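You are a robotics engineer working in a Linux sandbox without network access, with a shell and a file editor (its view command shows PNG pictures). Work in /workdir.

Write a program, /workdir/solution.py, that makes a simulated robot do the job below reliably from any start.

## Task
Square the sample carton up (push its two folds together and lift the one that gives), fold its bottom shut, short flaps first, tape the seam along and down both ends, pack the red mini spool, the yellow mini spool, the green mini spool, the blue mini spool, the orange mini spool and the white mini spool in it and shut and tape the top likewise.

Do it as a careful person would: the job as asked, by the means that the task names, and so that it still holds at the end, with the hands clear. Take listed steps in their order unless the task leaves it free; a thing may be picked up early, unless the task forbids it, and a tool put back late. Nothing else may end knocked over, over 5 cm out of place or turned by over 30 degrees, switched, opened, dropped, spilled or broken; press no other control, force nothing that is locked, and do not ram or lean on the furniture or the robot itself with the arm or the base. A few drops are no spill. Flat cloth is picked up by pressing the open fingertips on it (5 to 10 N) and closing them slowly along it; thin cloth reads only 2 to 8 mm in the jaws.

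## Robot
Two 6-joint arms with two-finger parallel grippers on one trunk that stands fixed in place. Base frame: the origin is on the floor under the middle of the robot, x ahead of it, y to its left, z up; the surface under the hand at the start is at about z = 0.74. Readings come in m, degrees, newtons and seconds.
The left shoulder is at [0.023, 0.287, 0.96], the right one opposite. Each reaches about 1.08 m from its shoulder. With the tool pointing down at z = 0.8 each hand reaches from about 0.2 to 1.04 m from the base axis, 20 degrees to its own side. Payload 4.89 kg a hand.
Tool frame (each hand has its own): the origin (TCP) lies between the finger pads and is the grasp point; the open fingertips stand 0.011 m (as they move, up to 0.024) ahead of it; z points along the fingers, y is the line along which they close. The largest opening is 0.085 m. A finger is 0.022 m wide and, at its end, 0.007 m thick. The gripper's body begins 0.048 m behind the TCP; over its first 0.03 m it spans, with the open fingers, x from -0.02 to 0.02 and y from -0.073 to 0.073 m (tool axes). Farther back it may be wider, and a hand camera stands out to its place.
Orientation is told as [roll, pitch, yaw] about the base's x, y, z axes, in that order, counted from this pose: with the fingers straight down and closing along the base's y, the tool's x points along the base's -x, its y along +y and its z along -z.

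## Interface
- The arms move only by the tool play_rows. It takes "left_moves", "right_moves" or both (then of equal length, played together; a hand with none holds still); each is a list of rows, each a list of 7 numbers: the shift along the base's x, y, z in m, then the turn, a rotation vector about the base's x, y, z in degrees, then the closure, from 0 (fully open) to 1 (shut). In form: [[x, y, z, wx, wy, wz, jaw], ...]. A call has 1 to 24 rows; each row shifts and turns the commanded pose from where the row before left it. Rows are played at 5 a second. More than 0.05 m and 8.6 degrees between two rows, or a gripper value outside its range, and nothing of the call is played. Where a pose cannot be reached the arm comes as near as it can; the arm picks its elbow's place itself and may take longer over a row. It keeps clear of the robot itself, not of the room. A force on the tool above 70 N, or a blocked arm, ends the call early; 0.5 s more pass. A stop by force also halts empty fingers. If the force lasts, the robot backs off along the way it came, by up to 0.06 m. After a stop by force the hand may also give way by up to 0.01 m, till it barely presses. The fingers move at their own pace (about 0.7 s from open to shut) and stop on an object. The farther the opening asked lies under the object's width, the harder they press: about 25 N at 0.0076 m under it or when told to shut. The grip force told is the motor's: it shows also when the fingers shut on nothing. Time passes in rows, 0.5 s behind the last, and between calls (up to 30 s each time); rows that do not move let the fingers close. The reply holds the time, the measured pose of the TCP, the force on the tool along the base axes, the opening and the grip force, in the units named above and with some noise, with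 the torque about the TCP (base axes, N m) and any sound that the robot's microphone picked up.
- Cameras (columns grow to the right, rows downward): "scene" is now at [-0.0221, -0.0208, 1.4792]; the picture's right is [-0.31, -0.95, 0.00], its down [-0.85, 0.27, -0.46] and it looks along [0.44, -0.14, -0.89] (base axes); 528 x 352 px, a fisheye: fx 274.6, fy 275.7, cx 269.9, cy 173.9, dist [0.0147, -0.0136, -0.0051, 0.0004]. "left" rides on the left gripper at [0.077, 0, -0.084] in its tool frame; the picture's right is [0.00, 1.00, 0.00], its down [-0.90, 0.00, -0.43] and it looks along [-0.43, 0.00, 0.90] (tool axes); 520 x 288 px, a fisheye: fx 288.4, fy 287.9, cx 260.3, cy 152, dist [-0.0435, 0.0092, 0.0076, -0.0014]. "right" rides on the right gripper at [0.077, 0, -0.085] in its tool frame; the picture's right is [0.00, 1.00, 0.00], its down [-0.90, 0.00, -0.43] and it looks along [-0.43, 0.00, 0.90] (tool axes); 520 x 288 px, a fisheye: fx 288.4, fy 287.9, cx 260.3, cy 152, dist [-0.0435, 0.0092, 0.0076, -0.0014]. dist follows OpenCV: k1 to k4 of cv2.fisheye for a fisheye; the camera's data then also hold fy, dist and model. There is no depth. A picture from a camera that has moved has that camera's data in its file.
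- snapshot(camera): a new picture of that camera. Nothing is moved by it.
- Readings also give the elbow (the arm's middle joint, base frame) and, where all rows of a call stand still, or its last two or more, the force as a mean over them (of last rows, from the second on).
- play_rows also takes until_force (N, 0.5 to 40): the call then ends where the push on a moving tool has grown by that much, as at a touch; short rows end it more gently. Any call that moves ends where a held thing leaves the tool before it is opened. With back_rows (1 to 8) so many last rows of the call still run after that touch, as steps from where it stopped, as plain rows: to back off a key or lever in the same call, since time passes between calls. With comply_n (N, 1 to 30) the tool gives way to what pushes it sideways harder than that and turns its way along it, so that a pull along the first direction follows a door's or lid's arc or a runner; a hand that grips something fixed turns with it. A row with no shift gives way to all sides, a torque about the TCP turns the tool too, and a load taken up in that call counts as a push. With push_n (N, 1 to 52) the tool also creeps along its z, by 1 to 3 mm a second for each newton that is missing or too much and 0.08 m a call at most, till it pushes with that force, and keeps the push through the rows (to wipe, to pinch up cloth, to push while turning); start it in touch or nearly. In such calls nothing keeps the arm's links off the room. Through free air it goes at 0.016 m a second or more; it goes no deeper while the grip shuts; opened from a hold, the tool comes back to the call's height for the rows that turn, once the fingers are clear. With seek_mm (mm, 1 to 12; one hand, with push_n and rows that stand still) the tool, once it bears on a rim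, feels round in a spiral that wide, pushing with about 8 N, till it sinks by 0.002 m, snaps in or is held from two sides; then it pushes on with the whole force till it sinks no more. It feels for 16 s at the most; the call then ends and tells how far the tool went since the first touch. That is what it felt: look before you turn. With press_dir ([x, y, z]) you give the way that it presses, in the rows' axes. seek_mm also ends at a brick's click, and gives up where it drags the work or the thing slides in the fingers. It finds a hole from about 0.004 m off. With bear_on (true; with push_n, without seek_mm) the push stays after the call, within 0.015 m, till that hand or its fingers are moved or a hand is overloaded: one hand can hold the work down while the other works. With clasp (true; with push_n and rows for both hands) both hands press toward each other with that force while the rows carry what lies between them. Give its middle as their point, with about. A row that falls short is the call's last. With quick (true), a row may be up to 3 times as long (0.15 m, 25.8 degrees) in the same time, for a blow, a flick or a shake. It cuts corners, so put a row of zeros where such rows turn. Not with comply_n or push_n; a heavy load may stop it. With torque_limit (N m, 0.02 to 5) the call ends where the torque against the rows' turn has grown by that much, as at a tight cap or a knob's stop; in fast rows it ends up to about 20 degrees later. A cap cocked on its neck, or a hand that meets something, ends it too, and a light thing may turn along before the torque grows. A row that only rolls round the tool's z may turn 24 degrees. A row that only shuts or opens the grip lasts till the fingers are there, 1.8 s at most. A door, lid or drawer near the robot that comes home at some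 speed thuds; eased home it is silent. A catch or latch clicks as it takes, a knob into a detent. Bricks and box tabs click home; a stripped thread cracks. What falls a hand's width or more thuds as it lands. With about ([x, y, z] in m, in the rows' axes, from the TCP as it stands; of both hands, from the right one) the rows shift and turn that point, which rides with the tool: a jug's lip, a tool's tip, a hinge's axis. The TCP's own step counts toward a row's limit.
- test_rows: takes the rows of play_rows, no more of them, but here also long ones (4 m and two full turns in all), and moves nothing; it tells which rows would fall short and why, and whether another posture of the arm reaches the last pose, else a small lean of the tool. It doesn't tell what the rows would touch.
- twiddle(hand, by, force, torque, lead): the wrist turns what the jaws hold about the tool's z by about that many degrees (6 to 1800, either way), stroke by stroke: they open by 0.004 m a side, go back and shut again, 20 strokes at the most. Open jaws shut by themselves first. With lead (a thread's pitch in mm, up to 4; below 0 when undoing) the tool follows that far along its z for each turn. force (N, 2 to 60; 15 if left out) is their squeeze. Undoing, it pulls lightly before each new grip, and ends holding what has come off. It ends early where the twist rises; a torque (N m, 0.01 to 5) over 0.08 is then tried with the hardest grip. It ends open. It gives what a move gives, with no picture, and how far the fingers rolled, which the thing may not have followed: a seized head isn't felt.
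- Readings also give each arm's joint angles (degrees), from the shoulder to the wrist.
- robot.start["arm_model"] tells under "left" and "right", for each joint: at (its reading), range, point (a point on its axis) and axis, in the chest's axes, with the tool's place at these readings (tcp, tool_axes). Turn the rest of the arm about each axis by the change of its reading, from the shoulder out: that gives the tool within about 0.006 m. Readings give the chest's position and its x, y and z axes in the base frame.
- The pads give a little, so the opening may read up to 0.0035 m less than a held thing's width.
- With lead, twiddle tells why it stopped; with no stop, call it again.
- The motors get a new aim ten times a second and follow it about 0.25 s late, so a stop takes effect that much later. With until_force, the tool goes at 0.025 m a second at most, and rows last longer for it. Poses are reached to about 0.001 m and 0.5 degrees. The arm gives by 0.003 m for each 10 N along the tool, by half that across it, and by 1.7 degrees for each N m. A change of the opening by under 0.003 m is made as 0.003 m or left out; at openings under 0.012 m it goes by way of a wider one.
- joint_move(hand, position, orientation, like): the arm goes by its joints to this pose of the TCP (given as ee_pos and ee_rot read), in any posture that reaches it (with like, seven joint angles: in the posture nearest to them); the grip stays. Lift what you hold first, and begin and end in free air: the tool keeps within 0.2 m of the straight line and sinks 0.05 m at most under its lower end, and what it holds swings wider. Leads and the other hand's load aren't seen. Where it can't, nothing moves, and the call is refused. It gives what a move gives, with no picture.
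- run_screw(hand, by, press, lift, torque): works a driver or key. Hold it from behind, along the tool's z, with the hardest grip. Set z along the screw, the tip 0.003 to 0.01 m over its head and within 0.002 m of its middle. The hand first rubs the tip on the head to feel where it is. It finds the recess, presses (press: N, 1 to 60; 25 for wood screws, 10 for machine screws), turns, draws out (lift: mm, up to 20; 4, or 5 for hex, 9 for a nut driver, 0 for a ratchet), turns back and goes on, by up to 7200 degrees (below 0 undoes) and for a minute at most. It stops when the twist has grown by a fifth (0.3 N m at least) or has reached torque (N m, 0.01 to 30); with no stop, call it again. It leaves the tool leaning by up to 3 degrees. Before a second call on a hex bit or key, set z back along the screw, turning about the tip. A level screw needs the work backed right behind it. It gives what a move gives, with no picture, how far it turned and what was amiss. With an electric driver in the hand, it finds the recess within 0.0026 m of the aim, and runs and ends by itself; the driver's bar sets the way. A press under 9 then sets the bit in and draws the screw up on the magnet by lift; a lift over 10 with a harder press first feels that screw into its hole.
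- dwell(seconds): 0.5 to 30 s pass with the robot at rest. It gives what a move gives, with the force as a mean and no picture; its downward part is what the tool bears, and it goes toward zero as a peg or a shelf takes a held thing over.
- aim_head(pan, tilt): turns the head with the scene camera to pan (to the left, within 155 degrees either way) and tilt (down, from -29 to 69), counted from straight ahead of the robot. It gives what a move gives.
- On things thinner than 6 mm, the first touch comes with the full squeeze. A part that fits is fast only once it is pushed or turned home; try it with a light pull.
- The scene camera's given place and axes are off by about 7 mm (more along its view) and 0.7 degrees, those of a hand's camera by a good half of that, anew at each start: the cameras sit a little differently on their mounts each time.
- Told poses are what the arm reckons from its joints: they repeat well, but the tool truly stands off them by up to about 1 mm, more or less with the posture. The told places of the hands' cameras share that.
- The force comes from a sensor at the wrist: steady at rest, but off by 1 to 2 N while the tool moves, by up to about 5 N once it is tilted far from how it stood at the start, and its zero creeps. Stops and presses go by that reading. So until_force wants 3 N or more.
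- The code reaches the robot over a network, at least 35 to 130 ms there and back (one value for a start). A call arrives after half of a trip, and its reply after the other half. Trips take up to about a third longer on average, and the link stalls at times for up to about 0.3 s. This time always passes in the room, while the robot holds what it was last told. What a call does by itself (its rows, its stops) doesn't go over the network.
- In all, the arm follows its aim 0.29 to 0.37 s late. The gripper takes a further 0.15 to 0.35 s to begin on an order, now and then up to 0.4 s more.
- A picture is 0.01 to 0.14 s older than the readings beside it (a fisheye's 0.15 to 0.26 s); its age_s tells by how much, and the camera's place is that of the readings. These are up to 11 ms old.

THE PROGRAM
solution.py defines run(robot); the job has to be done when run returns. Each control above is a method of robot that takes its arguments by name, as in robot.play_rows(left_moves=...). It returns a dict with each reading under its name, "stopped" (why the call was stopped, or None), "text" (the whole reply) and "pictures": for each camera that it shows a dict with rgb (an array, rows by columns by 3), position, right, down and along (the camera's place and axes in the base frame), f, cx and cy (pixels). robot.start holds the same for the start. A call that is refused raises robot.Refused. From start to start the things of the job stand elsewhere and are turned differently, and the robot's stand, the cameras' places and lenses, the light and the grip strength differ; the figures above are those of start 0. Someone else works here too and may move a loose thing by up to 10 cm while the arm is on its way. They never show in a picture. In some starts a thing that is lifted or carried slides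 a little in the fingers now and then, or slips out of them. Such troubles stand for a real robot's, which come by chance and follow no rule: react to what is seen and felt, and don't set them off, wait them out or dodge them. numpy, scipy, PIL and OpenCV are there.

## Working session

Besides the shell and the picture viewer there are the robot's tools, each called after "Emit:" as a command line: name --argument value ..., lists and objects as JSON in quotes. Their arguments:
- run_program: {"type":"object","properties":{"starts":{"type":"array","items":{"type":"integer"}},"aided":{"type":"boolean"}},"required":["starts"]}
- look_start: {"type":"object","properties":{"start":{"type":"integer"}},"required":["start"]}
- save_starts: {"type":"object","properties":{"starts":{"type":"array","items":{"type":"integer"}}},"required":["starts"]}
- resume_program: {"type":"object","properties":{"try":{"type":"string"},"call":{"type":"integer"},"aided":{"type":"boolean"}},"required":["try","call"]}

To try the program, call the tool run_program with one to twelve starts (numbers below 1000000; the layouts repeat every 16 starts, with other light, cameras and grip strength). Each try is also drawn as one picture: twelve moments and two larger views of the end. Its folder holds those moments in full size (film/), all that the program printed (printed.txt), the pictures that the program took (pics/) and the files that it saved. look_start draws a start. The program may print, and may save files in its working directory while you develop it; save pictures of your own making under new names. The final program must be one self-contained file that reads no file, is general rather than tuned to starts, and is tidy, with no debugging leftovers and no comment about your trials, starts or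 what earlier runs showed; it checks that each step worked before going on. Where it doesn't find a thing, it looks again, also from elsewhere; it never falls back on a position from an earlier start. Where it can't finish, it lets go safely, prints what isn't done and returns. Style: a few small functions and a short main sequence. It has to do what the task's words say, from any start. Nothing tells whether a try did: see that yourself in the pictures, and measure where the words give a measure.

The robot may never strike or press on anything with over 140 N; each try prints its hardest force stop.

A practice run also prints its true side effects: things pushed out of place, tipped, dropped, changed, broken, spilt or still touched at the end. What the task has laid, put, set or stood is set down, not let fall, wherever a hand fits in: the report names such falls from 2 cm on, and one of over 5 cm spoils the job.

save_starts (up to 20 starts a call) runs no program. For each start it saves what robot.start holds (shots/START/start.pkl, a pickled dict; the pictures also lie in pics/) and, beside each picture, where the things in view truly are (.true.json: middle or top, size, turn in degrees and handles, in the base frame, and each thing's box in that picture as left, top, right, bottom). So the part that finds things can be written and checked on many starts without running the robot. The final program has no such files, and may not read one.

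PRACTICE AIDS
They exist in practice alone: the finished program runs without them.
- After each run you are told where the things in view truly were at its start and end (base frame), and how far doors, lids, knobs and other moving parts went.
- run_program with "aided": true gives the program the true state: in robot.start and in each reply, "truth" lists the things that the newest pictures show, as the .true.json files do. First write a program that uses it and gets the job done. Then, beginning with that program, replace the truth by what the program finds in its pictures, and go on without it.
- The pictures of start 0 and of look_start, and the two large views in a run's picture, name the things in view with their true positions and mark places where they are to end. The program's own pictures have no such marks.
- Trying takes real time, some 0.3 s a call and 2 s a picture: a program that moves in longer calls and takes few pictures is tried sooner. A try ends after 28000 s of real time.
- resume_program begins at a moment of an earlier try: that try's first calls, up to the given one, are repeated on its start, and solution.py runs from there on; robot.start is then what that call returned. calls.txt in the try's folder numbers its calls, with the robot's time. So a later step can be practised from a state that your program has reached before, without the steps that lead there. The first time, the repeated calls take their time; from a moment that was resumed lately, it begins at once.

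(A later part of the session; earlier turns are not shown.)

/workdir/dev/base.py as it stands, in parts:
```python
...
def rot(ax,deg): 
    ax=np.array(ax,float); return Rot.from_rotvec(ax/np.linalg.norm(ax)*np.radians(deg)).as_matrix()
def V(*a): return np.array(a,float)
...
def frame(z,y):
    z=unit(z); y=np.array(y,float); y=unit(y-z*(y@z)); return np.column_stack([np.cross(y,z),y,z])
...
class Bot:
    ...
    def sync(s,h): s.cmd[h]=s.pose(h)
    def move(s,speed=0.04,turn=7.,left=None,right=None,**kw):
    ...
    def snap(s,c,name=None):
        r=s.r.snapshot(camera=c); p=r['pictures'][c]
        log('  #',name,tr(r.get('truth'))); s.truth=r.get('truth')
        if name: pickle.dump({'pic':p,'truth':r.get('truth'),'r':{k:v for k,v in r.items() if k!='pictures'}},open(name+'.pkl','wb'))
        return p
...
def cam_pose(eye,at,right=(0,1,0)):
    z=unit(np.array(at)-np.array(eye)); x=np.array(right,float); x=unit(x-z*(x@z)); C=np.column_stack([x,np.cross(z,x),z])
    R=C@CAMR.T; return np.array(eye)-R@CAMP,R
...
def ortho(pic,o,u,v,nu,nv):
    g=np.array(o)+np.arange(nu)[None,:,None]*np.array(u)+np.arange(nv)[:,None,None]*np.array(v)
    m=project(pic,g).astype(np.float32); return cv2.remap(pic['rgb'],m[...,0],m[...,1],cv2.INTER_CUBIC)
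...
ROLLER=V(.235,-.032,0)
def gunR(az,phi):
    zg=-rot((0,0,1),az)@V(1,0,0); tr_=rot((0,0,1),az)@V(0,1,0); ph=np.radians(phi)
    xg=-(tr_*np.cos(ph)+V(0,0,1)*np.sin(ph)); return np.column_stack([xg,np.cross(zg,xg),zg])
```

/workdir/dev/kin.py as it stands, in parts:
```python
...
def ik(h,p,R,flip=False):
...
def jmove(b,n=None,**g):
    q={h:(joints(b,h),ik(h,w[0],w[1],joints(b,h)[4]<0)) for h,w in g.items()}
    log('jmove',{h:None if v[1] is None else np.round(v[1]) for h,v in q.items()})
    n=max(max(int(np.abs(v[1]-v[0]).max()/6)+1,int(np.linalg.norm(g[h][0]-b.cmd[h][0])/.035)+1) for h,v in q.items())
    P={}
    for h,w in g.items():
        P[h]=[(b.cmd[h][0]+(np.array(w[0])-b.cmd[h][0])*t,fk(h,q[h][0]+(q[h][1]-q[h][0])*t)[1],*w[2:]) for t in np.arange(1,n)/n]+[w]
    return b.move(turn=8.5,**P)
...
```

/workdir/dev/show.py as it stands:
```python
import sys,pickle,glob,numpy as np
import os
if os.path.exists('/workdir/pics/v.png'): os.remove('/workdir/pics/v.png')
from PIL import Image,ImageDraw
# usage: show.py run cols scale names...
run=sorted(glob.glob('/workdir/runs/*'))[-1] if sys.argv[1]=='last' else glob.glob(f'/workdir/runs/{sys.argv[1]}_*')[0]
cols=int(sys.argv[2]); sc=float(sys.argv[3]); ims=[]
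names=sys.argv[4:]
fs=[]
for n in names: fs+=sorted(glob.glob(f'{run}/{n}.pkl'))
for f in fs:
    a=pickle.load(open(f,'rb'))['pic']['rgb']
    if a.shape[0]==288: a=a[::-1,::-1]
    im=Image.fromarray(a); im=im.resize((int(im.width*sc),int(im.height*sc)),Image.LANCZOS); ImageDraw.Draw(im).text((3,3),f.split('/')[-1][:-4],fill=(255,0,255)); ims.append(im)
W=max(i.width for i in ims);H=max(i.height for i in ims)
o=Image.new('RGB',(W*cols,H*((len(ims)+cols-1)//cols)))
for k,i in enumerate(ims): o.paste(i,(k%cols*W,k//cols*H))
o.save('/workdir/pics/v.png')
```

```bash
cd /workdir; dev/lg 8; python3 dev/show.py last 3 1 a0 a1 a2 a3 a4 a5
```

```text
l 73.0 [.6763 -.1405 .9501] e [1.3 .1 1.] [-.1 .1 -.1] F [-1.0, -1.4, -1.3] M [.07, -.08, .04] op .0 
r 73.0 [.6788 -.2302 .9375] e [1.1 -.2 2.9] [-.2 .1 -.1] F [-.6, -2.2, 5.8] M [-.05, -.08, .01] op .0857 
 # a0 Kw=91 lw=89 rw=89 carton[.589, -.227, .876] y-9.0 t90 Kbf=0 lbf=91 rbf=91 fbf=0 Ktf=1 ltf=-0
l 75.5 [.5894 -.1175 .9957] e [1.2 .5 .7] [-.2 -.2 -.1] F [-1.1, -1.1, -2.7] M [-.22, -.01, .07] op .04 
l 77.1 [.589 -.1176 .9957] e [.8 .4 .7] [-.3 . -.1] F [-2.5, -.8, -2.6] M [-.21, .1, .1] op .0036 
 # b0 Kw=91 lw=89 rw=89 carton[.589, -.226, .876] y-9.0 t90 Kbf=0 lbf=91 rbf=91 fbf=0 Ktf=1 rtf=0 ftf=0
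l 79.1 [.6123 -.1176 .9931] e [.7 .4 1.6] [-.1 -.6 -.] F [-3.6, -.6, -1.9] M [-.11, -.32, .05] op .0039 
 # a1 Kw=91 lw=89 rw=89 carton[.59, -.226, .877] y-9.0 t90 Kbf=0 lbf=91 rbf=91 fbf=18 Ktf=1 ftf=0
l 8.9 [.6333 -.1175 .9819] e [1. .5 1.7] [-. -.6 -.1] F [-2.3, -.4, -1.8] M [-.07, -.29, .08] op .0039 
 # a1 Kw=91 lw=89 rw=89 carton[.59, -.226, .877] y-9.0 t90 Kbf=0 lbf=91 rbf=91 fbf=38 Ktf=1 ftf=0
l 82.7 [.6494 -.1177 .964] e [1.4 .3 1.4] [-.1 -.6 -.1] F [-2.2, -.4, -.7] M [.01, -.27, .14] op .0039 
 # a1 Kw=91 lw=89 rw=89 carton[.59, -.226, .877] y-9.0 t90 Kbf=0 lbf=92 rbf=92 fbf=58 Ktf=1 ftf=0
r 85.4 [.7971 -.2277 1.0138] e [.2 .3 .7] [-.1 .3 -.2] F [-.2, .0, .4] M [.02, -.06, -.03] op .0851 
r 87.8 [.7407 -.228 1.0035] e [1.3 . 3.2] [.4 -.1 -.2] F [4.0, .7, 5.0] M [.22, .02, -.18] op .0857 
 # b2 Kw=91 lw=89 rw=89 carton[.587, -.226, .877] y-91.0 t90 Kbf=28 lbf=88 rbf=88 fbf=59 ltf=-0 ftf=0
r 91.4 [.7082 -.2664 .9429] e [.5 1.6 4.3] [.5 -.2 .2] F [-1.3, 4.3, 7.6] M [.18, -.09, .03] op .086 
 # a2 Kw=92 lw=88 rw=88 carton[.588, -.226, .878] y-91.0 t90 Kbf=90 lbf=90 rbf=90 fbf=58 Ktf=0 ltf=-0
l 95.3 [.6235 -.0681 .9879] e [1.1 -.1 1.1] [-.1 .2 -.1] F [-1.1, -1.3, -1.7] M [-.09, .03, .04] op .0199 
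 # b2 Kw=92 lw=88 rw=88 carton[.588, -.226, .876] y-91.0 t90 Kbf=90 lbf=90 rbf=90 fbf=30 Ktf=1 rtf=0
l 10.5 [.6759 -.1515 .9503] e [1.1 -.2 4.6] [-.3 .2 .] F [-.4, -3.7, 5.4] M [.01, .18, .13] op .0865 
l 101.5 [.6765 -.1511 .9486] e [1.7 .2 4.9] [-.4 .2 .1] F [-.5, -4.2, 4.9] M [-.01, .14, .18] op .0865 
l 102.5 [.6767 -.1512 .9461] e [1.9 .1 4.4] [-.3 .2 .] F [.2, -4.1, 4.8] M [-.02, .18, .13] op .0865 
r 104.1 [.7078 -.2681 1.0953] e [.1 -.1 1.7] [. -.1 .1] F [-.1, .1, .1] M [.01, -.01, -.02] op .0851 
 # a3 Kw=92 lw=88 carton[.588, -.226, .876] y-91.0 t90 Kbf=84 lbf=90 rbf=90 fbf=83 ltf=-0 ftf=0
 # a4 Kw=92 lw=88 carton[.588, -.226, .876] y-91.0 t90 Kbf=84 lbf=90 rbf=90 fbf=83 ltf=-0 ftf=0
 # a5 Kw=92 lw=88 carton[.588, -.226, .876] y-91.0 t90 Kbf=84 lbf=90 rbf=90 fbf=83 ltf=-0 ftf=0
```

View /workdir/pics/v.png

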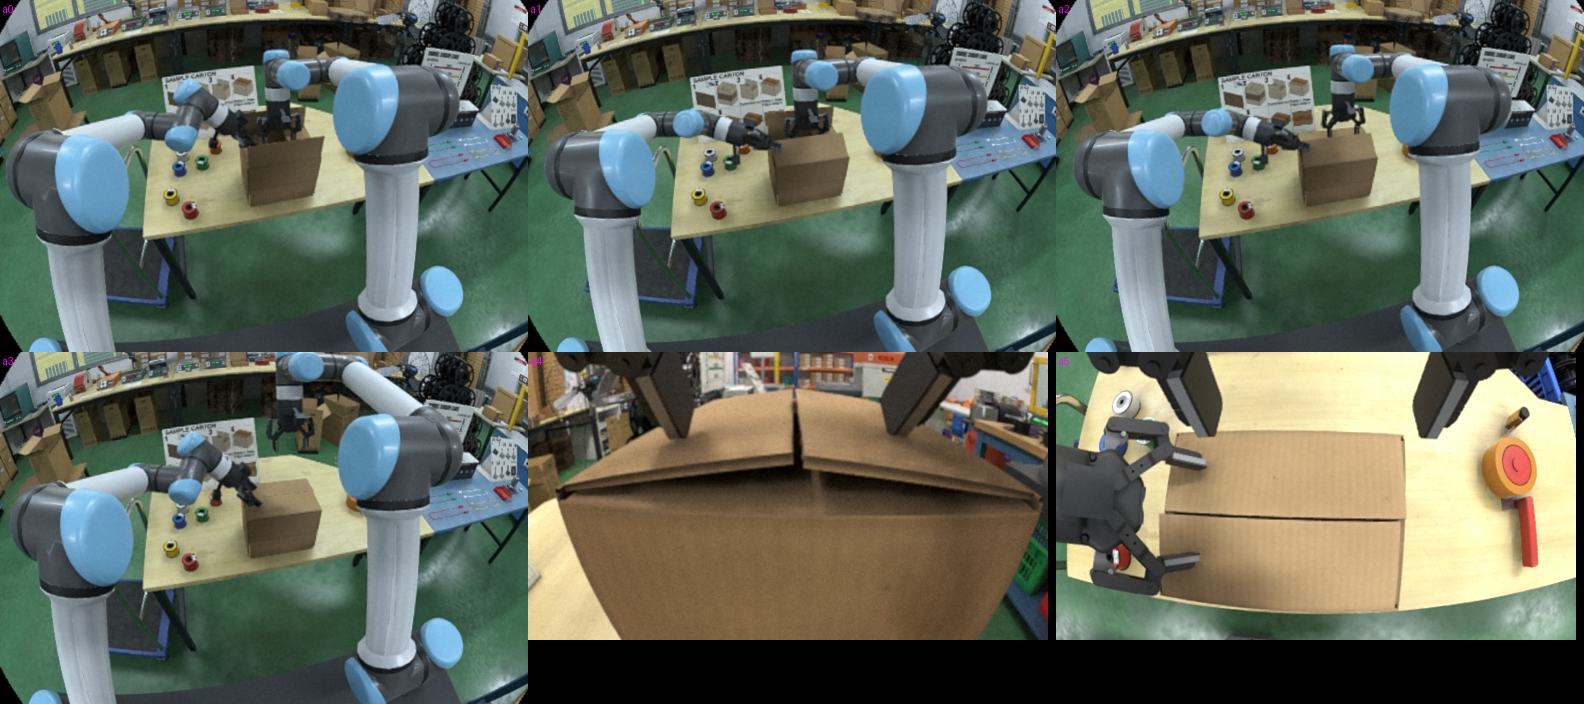

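```bash
cd /workdir
tail -5 runs/021_start8/calls.txt
cat >> dev/kin.py <<'E'
BETA=np.radians(30); GP=V(.052,0,0); GR=frame((np.sin(BETA),0,-np.cos(BETA)),(0,-1,0))
def G(p,az,phi): Rg=gunR(az,phi); return (np.array(p)+Rg@(GP-ROLLER),Rg@GR)
U=V(0,1,0); W=V(1,0,0); Z=V(0,0,1)
def by(b,h,d,**k): return b.move(**{h:(b.cmd[h][0]+np.array(d),None)},**k)
E
cat > dev/e10.py <<'E'
def run(robot):
    b=Bot(robot)
    for i in range(8):
        by(b,'left',-Z*.002)
        if b.last['left_ft_force'][2]>15: break
    Rg=rot((0,0,1),5); h=V(.738,-.638,.769)+Rg@V(-.0935,-.0175,0)
    p=h+Rg@GP; R=Rg@GR
    b.move(right=(V(.65,-.6,1.1),None))
    jmove(b,right=(p+Z*.12,R,.05))
    b.move(right=(p,R,.05),speed=.02); b.move(right=(p,R,0))
    b.move(right=(p+V(0,0,.25),R),speed=.02)
    X=.675; Y=-.353-.012
    jmove(b,right=G((X,Y-.04,.875),0,115)); b.snap('scene','a0')
    b.move(right=G((X,Y-.01,.875),0,115)); b.snap('right','a1')
    b.move(right=G((X,Y+.01,.875),0,115),until_force=4,speed=.0015); b.snap('right','a2')
    for i in range(3): by(b,'right',Z*.012,speed=.003)
    b.snap('right','a3')
    by(b,'right',-U*.012+Z*.005,speed=.003); b.snap('right','a4');b.snap('scene','a5')
E
cat dev/base.py dev/kin.py dev/e10.py > solution.py; cat dev/base.py dev/kin.py > /tmp/k.py; cd /tmp; python3 - <<'E'
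from k import *
Rg=rot((0,0,1),5); h=V(.738,-.638,.769)+Rg@V(-.0935,-.0175,0)
print(ik('right',h+Rg@GP,Rg@GR))
for p,ph in(((.675,-.37,.875),150),((.675,-.37,.875),115),((.675,-.3,.94),60),((.675,-.09,.88),30),((.675,-.09,.88),60)): print(ik('right',*G(p,0,ph)))
E
```

```text
63 102.5 s play_rows
64 104.1 s play_rows
65 104.2 s snapshot
66 104.3 s snapshot
67 104.4 s snapshot
[-39.2264  40.5225 110.4367 173.4352  69.5893 139.8708]
[-46.2092  37.5945 124.4153 210.925   22.3595  24.5545]
[-33.4794  14.2099 129.2816 196.6928  49.1576   2.2314]
[ 14.6258  13.1521 114.9472 188.9008 117.4242 -19.256 ]
[ 43.969   50.6246  78.8021 181.6583 155.9093 -28.1627]
[ 35.5398  31.7607  96.2065 180.2238 134.9769  -5.0049]
```

Emit:
resume_program --try "runs/021_start8" --call 64 --aided true

```text
start 8: the program ran to its end; ended at 147 s after 25 calls; force stops 0; side effects: sample carton back bottom is still touched; sample carton front bottom is still touched; carton gun is still touched; picture: runs/022_start8/film.png
truly, at the start (base frame, m): sample carton middle [0.725, -0.215, 0.742], turned -90.0 degrees; mini spool middle [0.602, 0.102, 0.759], turned 5.0 degrees; sample carton inside top [0.68, -0.215, 0.828], turned -90.0 degrees; mini spool middle [0.677, 0.169, 0.759], turned 82.0 degrees; mini spool middle [0.834, 0.042, 0.759], turned -109.0 degrees; mini spool middle [0.819, 0.137, 0.759], turned 52.0 degrees; mini spool middle [0.919, -0.021, 0.759], turned -143.0 degrees; mini spool middle [0.903, 0.124, 0.759], turned -7.0 degrees; sample carton left bottom flap middle [0.635, -0.18, 0.749], turned to 0.0 degrees (shut 90.0, open 0.0); sample carton front bottom flap middle [0.631, -0.215, 0.742], turned to 0.0 degrees (shut 90.0, open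 0.0); sample carton left wall middle [0.725, -0.18, 0.749], turned to 2.0 degrees (shut 90.0, open 0.0); sample carton back bottom flap middle [0.631, -0.385, 0.752], turned to 0.0 degrees (shut 90.0, open 0.0); sample carton back wall middle [0.725, -0.385, 0.752], turned to 178.0 degrees (shut 90.0, open 0.0); sample carton left top flap middle [0.815, -0.18, 0.749], turned to 0.0 degrees (shut 90.0, open 0.0); sample carton front top flap middle [0.819, -0.215, 0.742], turned to 0.0 degrees (shut 90.0, open 0.0); sample carton back top flap middle [0.819, -0.385, 0.752], turned to 0.0 degrees (shut 90.0, open 0.0)
truly, at the end (base frame, m): sample carton middle [0.588, -0.226, 0.876], turned -91.0 degrees; mini spool middle [0.602, 0.102, 0.759], turned 5.0 degrees; sample carton inside top [0.674, -0.228, 0.921], turned -91.0 degrees; mini spool middle [0.677, 0.169, 0.759], turned 82.0 degrees; mini spool middle [0.834, 0.042, 0.759], turned -109.0 degrees; mini spool middle [0.819, 0.137, 0.759], turned 52.0 degrees; mini spool middle [0.919, -0.021, 0.759], turned -143.0 degrees; mini spool middle [0.903, 0.124, 0.759], turned -7.0 degrees; sample carton left bottom flap middle [0.674, -0.152, 0.923], turned to 89.6 degrees (shut 90.0, open 0.0); red tape gun middle [0.679, -0.48, 1.021], turned 76.0 degrees; sample carton left wall middle [0.676, -0.109, 0.876], turned to 87.8 degrees (shut 90.0, open 0.0); sample carton front bottom flap middle [0.631, -0.227, 0.93], turned to 86.4 degrees (shut 90.0, open 0.0); sample carton back bottom flap middle [0.718, -0.234, 0.931], turned to 84.6 degrees (shut 90.0, open 0.0); sample carton back wall middle [0.761, -0.235, 0.876], turned to 92.2 degrees (shut 90.0, open 0.0); sample carton right bottom flap middle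 [0.675, -0.309, 0.924], turned to 89.6 degrees (shut 90.0, open 0.0); sample carton left top flap middle [0.676, -0.109, 0.787], turned to -0.0 degrees (shut 90.0, open 0.0)
truly, parts that move: sample carton left bottom flap turns from 90 (shut) to 0 (open) degrees: 0 at the start, 0 to 91.7 on the way, 89.6 at the end; sample carton front bottom flap turns from 90 (shut) to 0 (open) degrees: 0 at the start, 0 to 90.3 on the way, 86.4 at the end; sample carton left wall turns from 90 (shut) to 0 (open) degrees: 2 at the start, 2 to 89.5 on the way, 87.8 at the end; sample carton back bottom flap turns from 90 (shut) to 0 (open) degrees: 0 at the start, 0 to 90.3 on the way, 84.6 at the end; sample carton back wall turns from 90 (shut) to 0 (open) degrees: 178 at the start, 90.5 to 178 on the way, 92.2 at the end; sample carton left top flap turns from 90 (shut) to 0 (open) degrees: 0 at the start, 0 to 0 on the way, -0 at the end; sample carton front top flap turns from 90 (shut) to 0 (open) degrees: 0 at the start, 0 to 0.9 on the way, 0.9 at the end; sample carton back top flap turns from 90 (shut) to 0 (open) degrees: 0 at the start, -0.2 to 1.4 on the way, 0.4 at the end
```

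```bash
cd /workdir; dev/lg 1; python3 dev/show.py last 3 1 a0 a1 a2 a3 a4 a5
```

```text
state from /workdir/runs/021_start8/state.pkl
l 105.1 [.6766 -.1511 .947] e [1.8 .2 7.3] [-.4 -.4 -.1] F [-.2, -2.1, 9.7] M [-.01, -.09, .08] op .0868 
l 106.1 [.6765 -.1511 .9452] e [1.7 .2 7.5] [-.4 -.5 -.1] F [-.1, -2.2, 9.6] M [-.04, -.11, .05] op .0868 
l 107.1 [.6766 -.1512 .9435] e [1.8 .1 7.8] [-.4 -.5 -.1] F [.3, -2.3, 9.9] M [-.02, -.09, -.01] op .0868 
l 108.1 [.6765 -.1513 .9422] e [1.7 -. 8.5] [-.5 -.7 -.2] F [.2, -2.2, 12.6] M [-.03, -.23, -.04] op .0868 
l 109.2 [.6765 -.1513 .942] e [1.7 -. 1.3] [-.5 -.8 -.3] F [.2, -2.2, 14.2] M [-.02, -.24, -.09] op .0868 
l 11.2 [.6766 -.1513 .9417] e [1.8 -. 12.] [-.5 -.8 -.4] F [.0, -2.5, 17.7] M [-.01, -.2, -.1] op .0871 
r 113.7 [.6511 -.5991 1.1006] e [1.1 .9 .6] [-.1 -. .1] F [.1, .3, .2] M [-.01, .0, .0] op .0851 
jmove {'right': array([-39., 27., 109., 158., 7., 14.])}
r 121.9 [.6977 -.6585 .8917] e [-.5 .6 2.7] [-.1 .1 -.] F [.6, -.8, -.6] M [.08, .03, .12] op .0504 
r 123.9 [.6978 -.6589 .7714] e [-.4 .2 2.4] [.1 .1 .] F [.5, -1.3, -1.1] M [.15, -.02, .15] op .0504 
r 126.2 [.6983 -.6589 .7715] e [.1 .2 2.5] [. . -.1] F [.8, -1.1, 1.5] M [.22, -.13, .13] op .0221 
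r 129.6 [.6976 -.6586 1.0204] e [-.6 .5 1.4] [.1 .2 .] F [.3, -.8, -5.8] M [-.03, .18, .1] op .0221 
jmove {'right': array([-38., 15., 128., 194., 46., -1.])}
r 135.3 [.6738 -.5103 1.028] e [-1.2 1. .7] [.2 -.1 .1] F [-.5, -2.6, -6.0] M [.16, -.24, .41] op .0221 
 # a0 Kw=92 lw=88 carton[.587, -.226, .876] y-91.0 t90 pe gun[.679, -.508, .98] y77.0 t95 Kbf=90 lbf=90 rbf=90 fbf=90 ltf=-0
r 136.5 [.6742 -.4798 1.0281] e [-.8 1.5 .8] [.2 . .1] F [-.4, -2.1, -6.5] M [.14, -.28, .36] op .0221 
 # a1 Kw=92 lw=88 carton[.587, -.226, .876] y-91.0 t90 pe gun[.679, -.477, .98] y77.0 t95 Kbf=90 lbf=90 rbf=90 fbf=90 ltf=-0
STOP stopped in row 10 (right hand): the force on the tool changed by as mu
r 139.2 [.6743 -.471 1.0275] e [. . .] [. . .] F [-.4, -3.2, -6.4] M [-.06, -.24, .32] op .0221 
 # a2 Kw=92 lw=88 carton[.587, -.226, .876] y-91.0 t90 pe gun[.679, -.469, .98] y76.0 t95 Kbf=85 lbf=90 rbf=90 fbf=87 ltf=-0
r 141.2 [.6741 -.4713 1.0399] e [-.2 -.3 .4] [.2 -.2 -.1] F [-.7, -4.7, -6.7] M [-.29, -.26, .28] op .0221 
r 143.0 [.6746 -.472 1.0515] e [.3 -1. .] [.4 -.2 -.1] F [-.6, -3.3, -6.5] M [-.21, -.23, .21] op .0221 
r 144.8 [.6745 -.472 1.0635] e [.2 -1. -.] [.4 -.2 -.1] F [-.4, -3.7, -6.6] M [-.19, -.22, .27] op .0221 
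 # a3 Kw=92 lw=88 carton[.588, -.226, .876] y-91.0 t90 pe gun[.68, -.47, 1.016] y76.0 t95 Kbf=85 lbf=90 rbf=90 fbf=86 ltf=-0
r 146.7 [.674 -.4829 1.0686] e [-.3 .1 .1] [1. -.2 -.] F [-.4, -1.8, -6.3] M [.11, -.26, .32] op .0221 
 # a4 Kw=92 lw=88 carton[.588, -.226, .876] y-91.0 t90 pe gun[.679, -.48, 1.021] y76.0 t95 Kbf=85 lbf=90 rbf=90 fbf=86 ltf=-0
 # a5 Kw=92 lw=88 carton[.588, -.226, .876] y-91.0 t90 pe gun[.679, -.48, 1.021] y76.0 t95 Kbf=85 lbf=90 rbf=90 fbf=86 ltf=-0
```

View /workdir/pics/v.png

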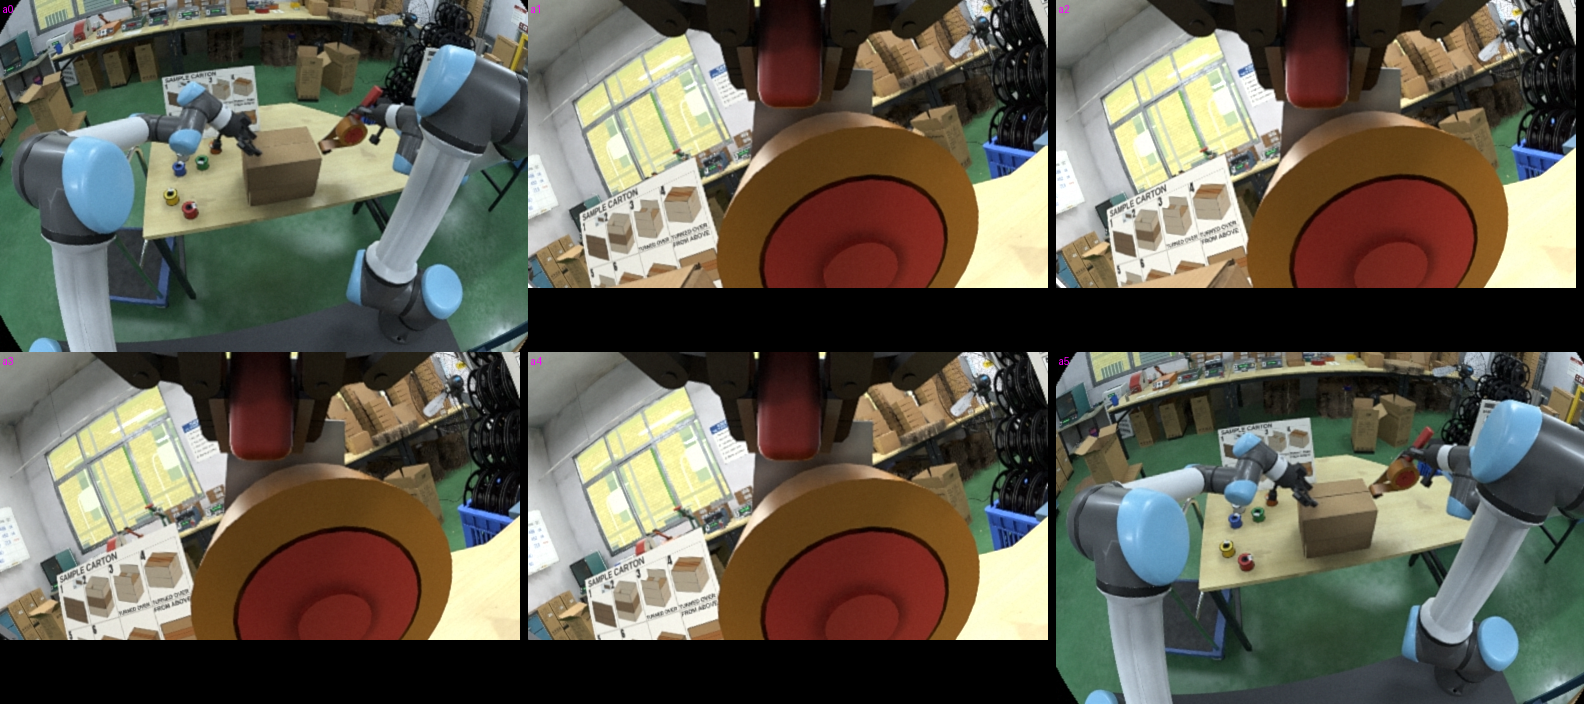

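```bash
cd /workdir
tail -4 runs/022_start8/calls.txt
cat > dev/e10.py <<'E'
def run(robot):
    b=Bot(robot)
    b.sync('left'); b.move(left=((.675,-.1513,.930),None),speed=.005)
    X=.665; Y=-.353-.012
    b.move(right=G((X,Y-.012,.875),0,115))
    for d in(.002,.008,.014,.02):
        b.move(right=G((X,Y+d,.875),0,115),speed=.003)
        if b.last['right_ft_force'][1]<-9: break
    b.snap('scene','a2')
    for i in range(3): by(b,'right',Z*.012,speed=.003)
    b.snap('scene','a3')
    b.move(right=G((X,Y-.01,.92),0,115),speed=.003); b.snap('scene','a4')
    b.move(right=G((X,Y-.01,.96),0,115),speed=.003); b.snap('scene','a5')
E
cat dev/base.py dev/kin.py dev/e10.py > solution.py
cat > dev/crop.py <<'E'
import sys,pickle,glob
from PIL import Image,ImageDraw
# usage: crop.py run cols scale l,t,r,b names...
run=sorted(glob.glob('/workdir/runs/*'))[-1] if sys.argv[1]=='last' else glob.glob(f'/workdir/runs/{sys.argv[1]}_*')[0]
cols=int(sys.argv[2]); sc=float(sys.argv[3]); box=tuple(map(int,sys.argv[4].split(','))); ims=[]
for n in sys.argv[5:]:
  for f in sorted(glob.glob(f'{run}/{n}.pkl')):
    a=pickle.load(open(f,'rb'))['pic']['rgb']
    if a.shape[0]==288: a=a[::-1,::-1]
    im=Image.fromarray(a).crop(box); im=im.resize((int(im.width*sc),int(im.height*sc)),Image.LANCZOS); ImageDraw.Draw(im).text((3,3),f.split('/')[-1][:-4],fill=(255,0,255)); ims.append(im)
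W,H=ims[0].size; o=Image.new('RGB',(W*cols,H*((len(ims)+cols-1)//cols)))
for k,i in enumerate(ims): o.paste(i,(k%cols*W,k//cols*H))
o.save('/workdir/pics/v.png')
E
```

```text
86 144.9 s snapshot
87 146.7 s play_rows
88 146.8 s snapshot
89 146.9 s snapshot
```

Emit:
resume_program --try "runs/022_start8" --call 87 --aided true

```text
start 8: the program ran to its end; ended at 168 s after 15 calls; force stops 0; side effects: sample carton back bottom is still touched; sample carton front bottom is still touched; carton gun is still touched; picture: runs/023_start8/film.png
truly, at the start (base frame, m): sample carton middle [0.725, -0.215, 0.742], turned -90.0 degrees; mini spool middle [0.602, 0.102, 0.759], turned 5.0 degrees; sample carton inside top [0.68, -0.215, 0.828], turned -90.0 degrees; mini spool middle [0.677, 0.169, 0.759], turned 82.0 degrees; mini spool middle [0.834, 0.042, 0.759], turned -109.0 degrees; mini spool middle [0.819, 0.137, 0.759], turned 52.0 degrees; mini spool middle [0.919, -0.021, 0.759], turned -143.0 degrees; mini spool middle [0.903, 0.124, 0.759], turned -7.0 degrees; sample carton left bottom flap middle [0.635, -0.18, 0.749], turned to 0.0 degrees (shut 90.0, open 0.0); sample carton front bottom flap middle [0.631, -0.215, 0.742], turned to 0.0 degrees (shut 90.0, open 0.0); sample carton left wall middle [0.725, -0.18, 0.749], turned to 2.0 degrees (shut 90.0, open 0.0); sample carton back bottom flap middle [0.631, -0.385, 0.752], turned to 0.0 degrees (shut 90.0, open 0.0); sample carton back wall middle [0.725, -0.385, 0.752], turned to 178.0 degrees (shut 90.0, open 0.0); sample carton left top flap middle [0.815, -0.18, 0.749], turned to 0.0 degrees (shut 90.0, open 0.0); sample carton front top flap middle [0.819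, -0.215, 0.742], turned to 0.0 degrees (shut 90.0, open 0.0); sample carton back top flap middle [0.819, -0.385, 0.752], turned to 0.0 degrees (shut 90.0, open 0.0)
truly, at the end (base frame, m): sample carton middle [0.587, -0.226, 0.876], turned -91.0 degrees; mini spool middle [0.602, 0.102, 0.759], turned 5.0 degrees; sample carton inside top [0.673, -0.227, 0.921], turned -91.0 degrees; mini spool middle [0.677, 0.169, 0.759], turned 82.0 degrees; mini spool middle [0.834, 0.042, 0.759], turned -109.0 degrees; mini spool middle [0.819, 0.137, 0.759], turned 52.0 degrees; mini spool middle [0.919, -0.021, 0.759], turned -143.0 degrees; mini spool middle [0.903, 0.124, 0.759], turned -7.0 degrees; sample carton left bottom flap middle [0.673, -0.152, 0.923], turned to 90.0 degrees (shut 90.0, open 0.0); red tape gun middle [0.669, -0.477, 1.063], turned 79.0 degrees; sample carton left wall middle [0.675, -0.109, 0.876], turned to 87.8 degrees (shut 90.0, open 0.0); sample carton front bottom flap middle [0.63, -0.227, 0.927], turned to 90.3 degrees (shut 90.0, open 0.0); sample carton back bottom flap middle [0.717, -0.234, 0.927], turned to 90.3 degrees (shut 90.0, open 0.0); sample carton back wall middle [0.76, -0.235, 0.876], turned to 92.2 degrees (shut 90.0, open 0.0); sample carton right bottom flap middle [0.674, -0.309, 0.923], turned to 90.0 degrees (shut 90.0, open 0.0); sample carton left top flap middle [0.675, -0.109, 0.786], turned to -0.0 degrees (shut 90.0, open 0.0)
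truly, parts that move: sample carton left bottom flap turns from 90 (shut) to 0 (open) degrees: 0 at the start, 0 to 90 on the way, 90 at the end; sample carton front bottom flap turns from 90 (shut) to 0 (open) degrees: 0 at the start, 0 to 90.3 on the way, 90.3 at the end; sample carton left wall turns from 90 (shut) to 0 (open) degrees: 2 at the start, 2 to 87.8 on the way, 87.8 at the end; sample carton back bottom flap turns from 90 (shut) to 0 (open) degrees: 0 at the start, 0 to 90.3 on the way, 90.3 at the end; sample carton back wall turns from 90 (shut) to 0 (open) degrees: 178 at the start, 92.2 to 178 on the way, 92.2 at the end; sample carton left top flap turns from 90 (shut) to 0 (open) degrees: 0 at the start, 0 to 0 on the way, -0 at the end; sample carton front top flap turns from 90 (shut) to 0 (open) degrees: 0 at the start, 0 to 0.9 on the way, 0.9 at the end; sample carton back top flap turns from 90 (shut) to 0 (open) degrees: 0 at the start, 0 to 0 on the way, 0 at the end
```

```bash
cd /workdir; dev/lg 1; python3 dev/crop.py last 4 3 280,90,390,210 a2 a3 a4 a5
```

```text
state from /workdir/runs/022_start8/state.pkl
l 148.3 [.6763 -.151 .9417] e [1.3 .3 11.7] [-.4 . .2] F [.3, -2.0, 27.9] M [.15, .25, .14] op .0871 
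r 149.5 [.6649 -.4833 1.0279] e [-.1 . .6] [.8 -.1 .2] F [-.2, -2.0, -6.0] M [.12, -.21, .34] op .0221 
r 151.3 [.6646 -.4713 1.0282] e [-.4 -2. .9] [-.4 -.1 -.1] F [-.3, -6.6, -5.9] M [-.52, -.23, .22] op .0221 
r 152.7 [.6643 -.4657 1.0283] e [-.7 -2.4 1.] [-.8 -.2 -.3] F [.0, -8.1, -5.9] M [-.7, -.32, .18] op .0232 
r 154.1 [.6647 -.4603 1.0281] e [-.3 -3. .8] [-.9 -.2 -.3] F [-.2, -7.7, -5.7] M [-.78, -.29, .14] op .0241 
r 155.6 [.6648 -.4537 1.0282] e [-.2 -2.4 .9] [-1. -.3 -.2] F [.0, -8.0, -5.9] M [-.79, -.31, .2] op .0252 
 # a2 Kw=92 lw=88 carton[.587, -.226, .876] y-91.0 t90 pe gun[.67, -.457, .98] y78.0 t94 Kbf=90 lbf=90 rbf=90 fbf=90 ltf=-0
r 157.5 [.6645 -.4529 1.0393] e [-.5 -1.6 -.] [-.7 . .] F [-.6, -7.0, -7.4] M [-.7, -.27, .26] op .0255 
r 159.3 [.665 -.4529 1.0517] e [. -1.6 .4] [-.8 -. .] F [-.9, -6.9, -7.7] M [-.68, -.32, .25] op .0255 ['heard: rip']
r 161.1 [.6644 -.4534 1.0643] e [-.6 -2.1 1.] [-.6 -.1 -.] F [-.9, -6.6, -6.6] M [-.55, -.26, .28] op .0255 ['heard: rip']
 # a3 Kw=92 lw=88 carton[.587, -.226, .876] y-91.0 t90 pe gun[.669, -.457, 1.016] y8.0 t94 Kbf=90 lbf=90 rbf=90 fbf=90 ltf=-0
r 164.3 [.6649 -.4808 1.0726] e [-.1 .5 .3] [.8 -.1 .2] F [-.4, -1.6, -6.2] M [.09, -.24, .27] op .0221 
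 # a4 Kw=92 lw=88 carton[.587, -.226, .876] y-91.0 t90 pe gun[.669, -.477, 1.022] y79.0 t94 Kbf=90 lbf=90 rbf=90 fbf=90 ltf=-0
r 168.0 [.6645 -.4809 1.1136] e [-.5 .4 1.3] [.8 -.1 .2] F [.0, -2.2, -6.7] M [.15, -.29, .36] op .0221 
 # a5 Kw=92 lw=88 carton[.587, -.226, .876] y-91.0 t90 pe gun[.668, -.477, 1.063] y79.0 t94 Kbf=90 lbf=90 rbf=90 fbf=90 ltf=-0
```

View /workdir/pics/v.png

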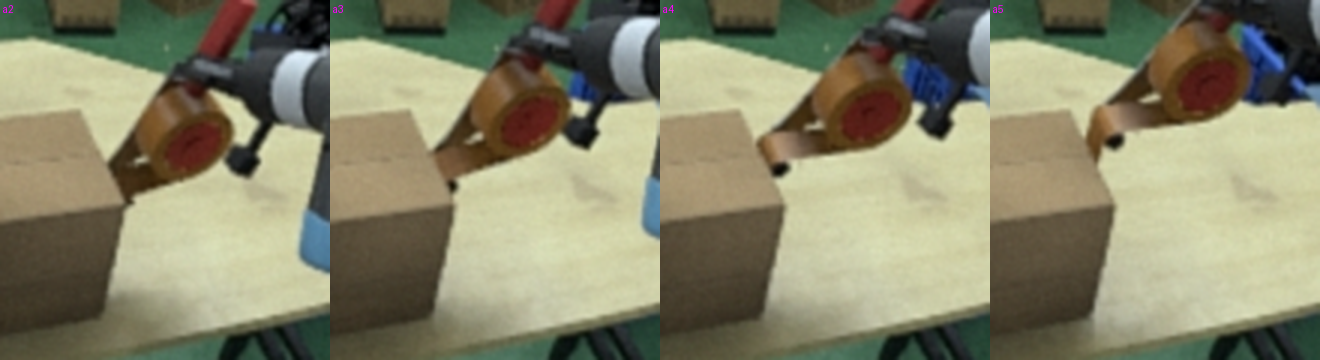

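```bash
cd /workdir
tail -3 runs/023_start8/calls.txt; ls shots/0 shots/0/pics; python3 - <<'E'
import json,glob,numpy as np,pickle
from PIL import Image,ImageDraw
L={}
for s in range(16):
    T={}
    for f in glob.glob(f'shots/{s}/pics/*.true.json'):
        d=json.load(open(f)); d=d if isinstance(d,list) else d.get('things',d)
        for x in d: T[(x['name'],tuple(x.get('centre',x.get('top',[]))))]=x
    sp=[k[1][:2] for k in T if 'spool' in k[0]]; c=[x for k,x in T.items() if k[0]=='sample carton']; g=[x for k,x in T.items() if 'gun' in k[0]]
    L[s]=dict(sp=sp,c=c and (c[0]['centre'][:2],c[0]['yaw']),g=g and (g[0]['centre'][:2],g[0]['yaw']))
    print(s,L[s]['c'],L[s]['g'],len(sp),[k for k in T if 'leaf' in k[0]])
pickle.dump(L,open('dev/layouts.pkl','wb'))
E
```

```text
100 164.4 s snapshot
101 168.0 s play_rows
102 168.1 s snapshot
shots/0:
pics
start.pkl

shots/0/pics:
000_left.json
000_left.png
000_left.true.json
000_right.json
000_right.png
000_right.true.json
000_scene.json
000_scene.png
000_scene.true.json
0 [] [] 6 []
1 ([0.771, -0.141], -80.0) [] 6 []
2 ([0.85, -0.192], -121.0) [] 6 []
3 ([0.661, -0.163], -89.0) [] 6 []
4 ([0.675, -0.165], -90.0) [] 6 []
5 ([0.706, -0.094], -122.0) [] 6 []
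6 [] [] 6 []
7 [] [] 6 []
8 ([0.725, -0.215], -90.0) [] 6 []
9 ([0.794, -0.257], -76.0) [] 6 []
10 ([0.72, -0.079], -84.0) [] 6 []
11 ([0.857, -0.19], -116.0) [] 6 []
12 ([0.811, -0.193], -112.0) [] 6 []
13 ([0.728, -0.187], -82.0) [] 6 []
14 ([0.825, -0.115], -90.0) [] 6 []
15 ([0.714, -0.151], -89.0) [] 6 []
```

```bash
cd /tmp; python3 - <<'E'
from k import *
from PIL import Image,ImageDraw
o=Image.new('RGB',(4*440,4*230))
for s in range(16):
    st=pickle.load(open(f'/workdir/shots/{s}/start.pkl','rb')); P=st['pictures']
    k=1/320
    a=ortho(P['scene'],(1.14,.47,.745),(0,-k,0),(-k,0,0),438,228); b=ortho(P['right'],(1.14,.47,.745),(0,-k,0),(-k,0,0),438,228)
    im=Image.fromarray(a); d=ImageDraw.Draw(im)
    px=lambda x,y:((.47-y)/k,(1.14-x)/k)
    for x in(.6,.8,1.): d.line([px(x,.47),px(x,-1)],fill=(0,255,255)); d.text(px(x,.47),str(x),fill=(255,0,255))
    for y in(.2,0,-.2,-.4,-.6): d.line([px(1.2,y),px(0,y)],fill=(0,255,255)); d.text(px(1.14,y),str(y),fill=(255,0,255))
    d.line([px(.06+.926*np.cos(t),.42+.926*np.sin(t)) for t in np.linspace(-1.5,.2,30)],fill=(255,0,0))
    d.text((3,3),str(s),fill=(255,255,255)); o.paste(im,(s%4*440,s//4*230))
o.save('/workdir/pics/v.png')
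E
```

```text
(no output)
```

View /workdir/pics/v.png

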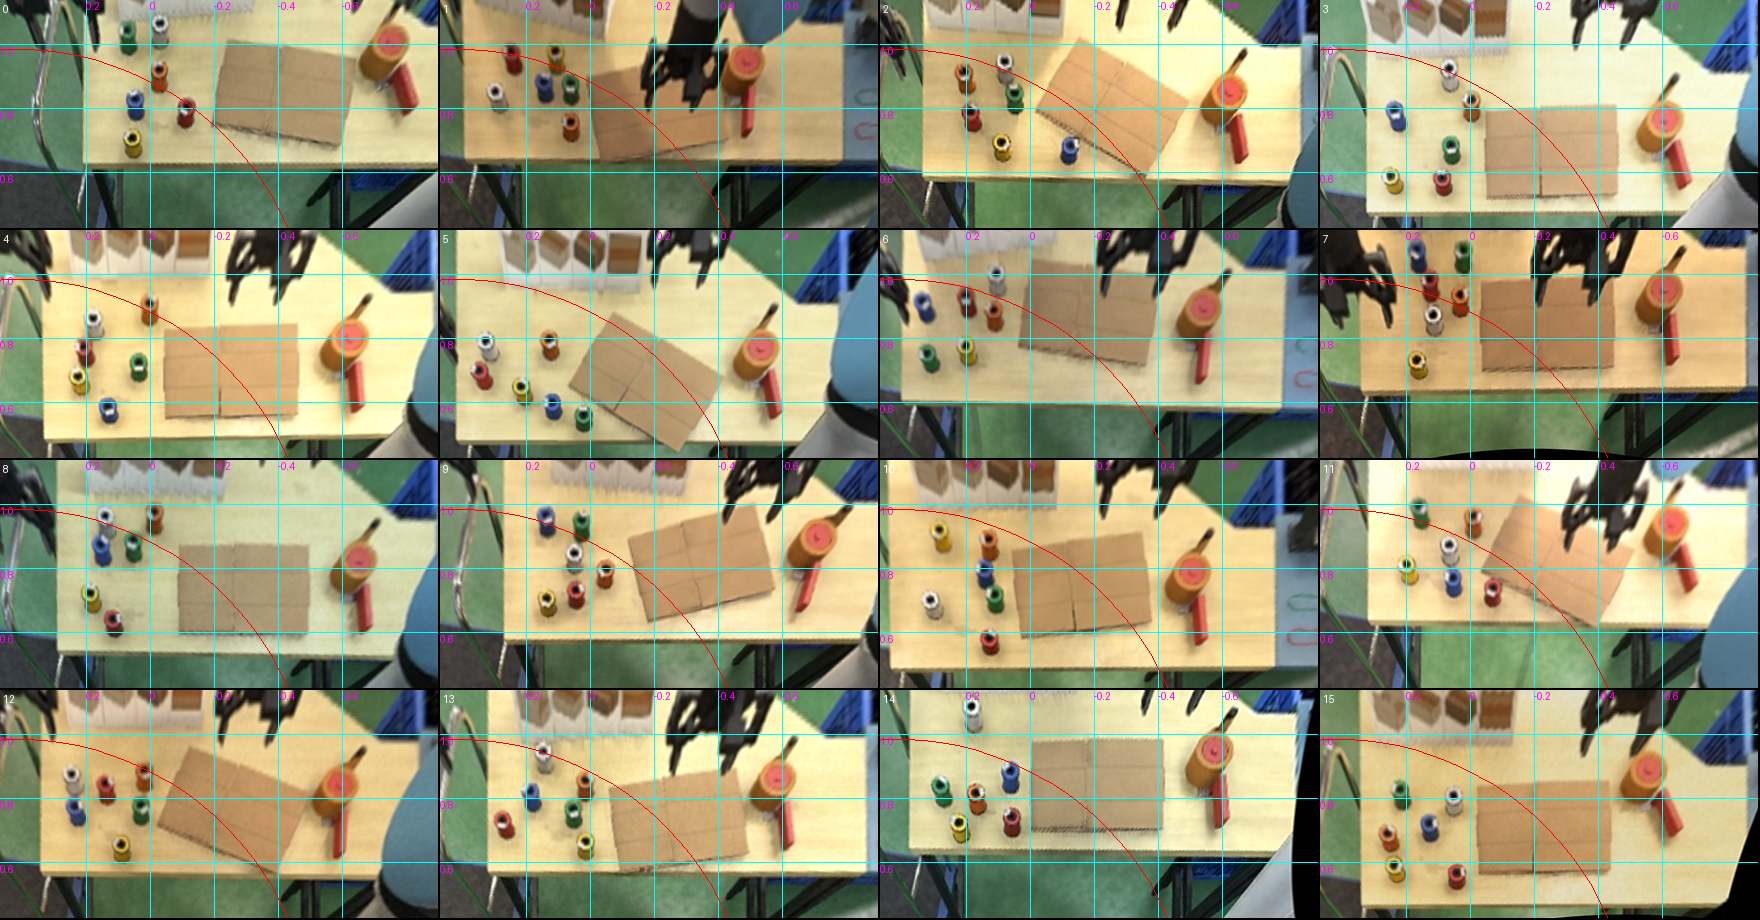

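```bash
cd /workdir
cat > dev/e10.py <<'E'
def run(robot):
    b=Bot(robot)
    X=.665; Y=-.353-.012; T=.9306+.012; Y2=-.106+.012
    b.move(right=G((X,-.345,.955),0,80),speed=.006,turn=3); b.snap('scene','a0')
    for d in(0,.003,.006): b.move(right=G((X,-.345,T-d),0,80),speed=.003)
    b.move(right=G((X,-.28,T-.006),0,80),speed=.008); b.snap('scene','a1')
    by(b,'left',V(0,.1,.06))
    jmove(b,left=cam_pose((X+.13,.04,.97),(X,-.12,.91),(1,-.6,0)))
    b.move(right=G((X,-.2,T-.006),0,70),speed=.008); b.snap('left','a2')
    b.move(right=G((X,-.125,T-.006),0,60),speed=.008); b.snap('left','a3')
    b.move(right=[G((X,-.106,T),0,60),G((X,Y2,T-.002),0,55),G((X,Y2+.006,T-.012),0,50)],speed=.004,turn=3); b.snap('left','a4')
    b.move(right=G((X,Y2+.006,.88),0,35),speed=.004,turn=3); b.snap('left','a5')
E
cat dev/base.py dev/kin.py dev/e10.py > solution.py
```

```text
(no output)
```

Emit:
resume_program --try "runs/023_start8" --call 101 --aided true

```text
start 8: the program ran to its end; ended at 199 s after 17 calls; force stops 0; side effects: carton gun is still touched; picture: runs/024_start8/film.png
truly, at the start (base frame, m): sample carton middle [0.725, -0.215, 0.742], turned -90.0 degrees; mini spool middle [0.602, 0.102, 0.759], turned 5.0 degrees; sample carton inside top [0.68, -0.215, 0.828], turned -90.0 degrees; mini spool middle [0.677, 0.169, 0.759], turned 82.0 degrees; mini spool middle [0.834, 0.042, 0.759], turned -109.0 degrees; mini spool middle [0.819, 0.137, 0.759], turned 52.0 degrees; mini spool middle [0.919, -0.021, 0.759], turned -143.0 degrees; mini spool middle [0.903, 0.124, 0.759], turned -7.0 degrees; sample carton left bottom flap middle [0.635, -0.18, 0.749], turned to 0.0 degrees (shut 90.0, open 0.0); sample carton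 front bottom flap middle [0.631, -0.215, 0.742], turned to 0.0 degrees (shut 90.0, open 0.0); sample carton left wall middle [0.725, -0.18, 0.749], turned to 2.0 degrees (shut 90.0, open 0.0); sample carton back bottom flap middle [0.631, -0.385, 0.752], turned to 0.0 degrees (shut 90.0, open 0.0); sample carton back wall middle [0.725, -0.385, 0.752], turned to 178.0 degrees (shut 90.0, open 0.0); sample carton left top flap middle [0.815, -0.18, 0.749], turned to 0.0 degrees (shut 90.0, open 0.0); sample carton front top flap middle [0.819, -0.215, 0.742], turned to 0.0 degrees (shut 90.0, open 0.0); sample carton back top flap middle [0.819, -0.385, 0.752], turned to 0.0 degrees (shut 90.0, open 0.0)
truly, at the end (base frame, m): sample carton middle [0.587, -0.226, 0.876], turned -91.0 degrees; mini spool middle [0.602, 0.102, 0.759], turned 5.0 degrees; sample carton inside top [0.673, -0.227, 0.921], turned -91.0 degrees; mini spool middle [0.677, 0.169, 0.759], turned 82.0 degrees; mini spool middle [0.834, 0.042, 0.759], turned -109.0 degrees; mini spool middle [0.819, 0.137, 0.759], turned 52.0 degrees; mini spool middle [0.919, -0.021, 0.759], turned -143.0 degrees; mini spool middle [0.903, 0.124, 0.759], turned -7.0 degrees; red tape gun middle [0.666, -0.034, 1.064], turned -90.0 degrees; sample carton left wall middle [0.675, -0.109, 0.876], turned to 87.8 degrees (shut 90.0, open 0.0); sample carton left bottom flap middle [0.673, -0.152, 0.923], turned to 90.0 degrees (shut 90.0, open 0.0); sample carton back bottom flap middle [0.717, -0.234, 0.927], turned to 90.3 degrees (shut 90.0, open 0.0); sample carton left top flap middle [0.675, -0.109, 0.787], turned to -0.0 degrees (shut 90.0, open 0.0); sample carton front bottom flap middle [0.63, -0.227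, 0.927], turned to 90.3 degrees (shut 90.0, open 0.0); sample carton back wall middle [0.76, -0.235, 0.876], turned to 92.2 degrees (shut 90.0, open 0.0); sample carton back top flap middle [0.76, -0.235, 0.783], turned to 0.0 degrees (shut 90.0, open 0.0)
truly, parts that move: sample carton left bottom flap turns from 90 (shut) to 0 (open) degrees: 0 at the start, 0 to 90 on the way, 90 at the end; sample carton front bottom flap turns from 90 (shut) to 0 (open) degrees: 0 at the start, 0 to 90.3 on the way, 90.3 at the end; sample carton left wall turns from 90 (shut) to 0 (open) degrees: 2 at the start, 2 to 87.8 on the way, 87.8 at the end; sample carton back bottom flap turns from 90 (shut) to 0 (open) degrees: 0 at the start, 0 to 90.3 on the way, 90.3 at the end; sample carton back wall turns from 90 (shut) to 0 (open) degrees: 178 at the start, 92.2 to 178 on the way, 92.2 at the end; sample carton left top flap turns from 90 (shut) to 0 (open) degrees: 0 at the start, 0 to 0 on the way, -0 at the end; sample carton front top flap turns from 90 (shut) to 0 (open) degrees: 0 at the start, 0 to 0 on the way, 0 at the end; sample carton back top flap turns from 90 (shut) to 0 (open) degrees: 0 at the start, 0 to 0 on the way, 0 at the end
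```

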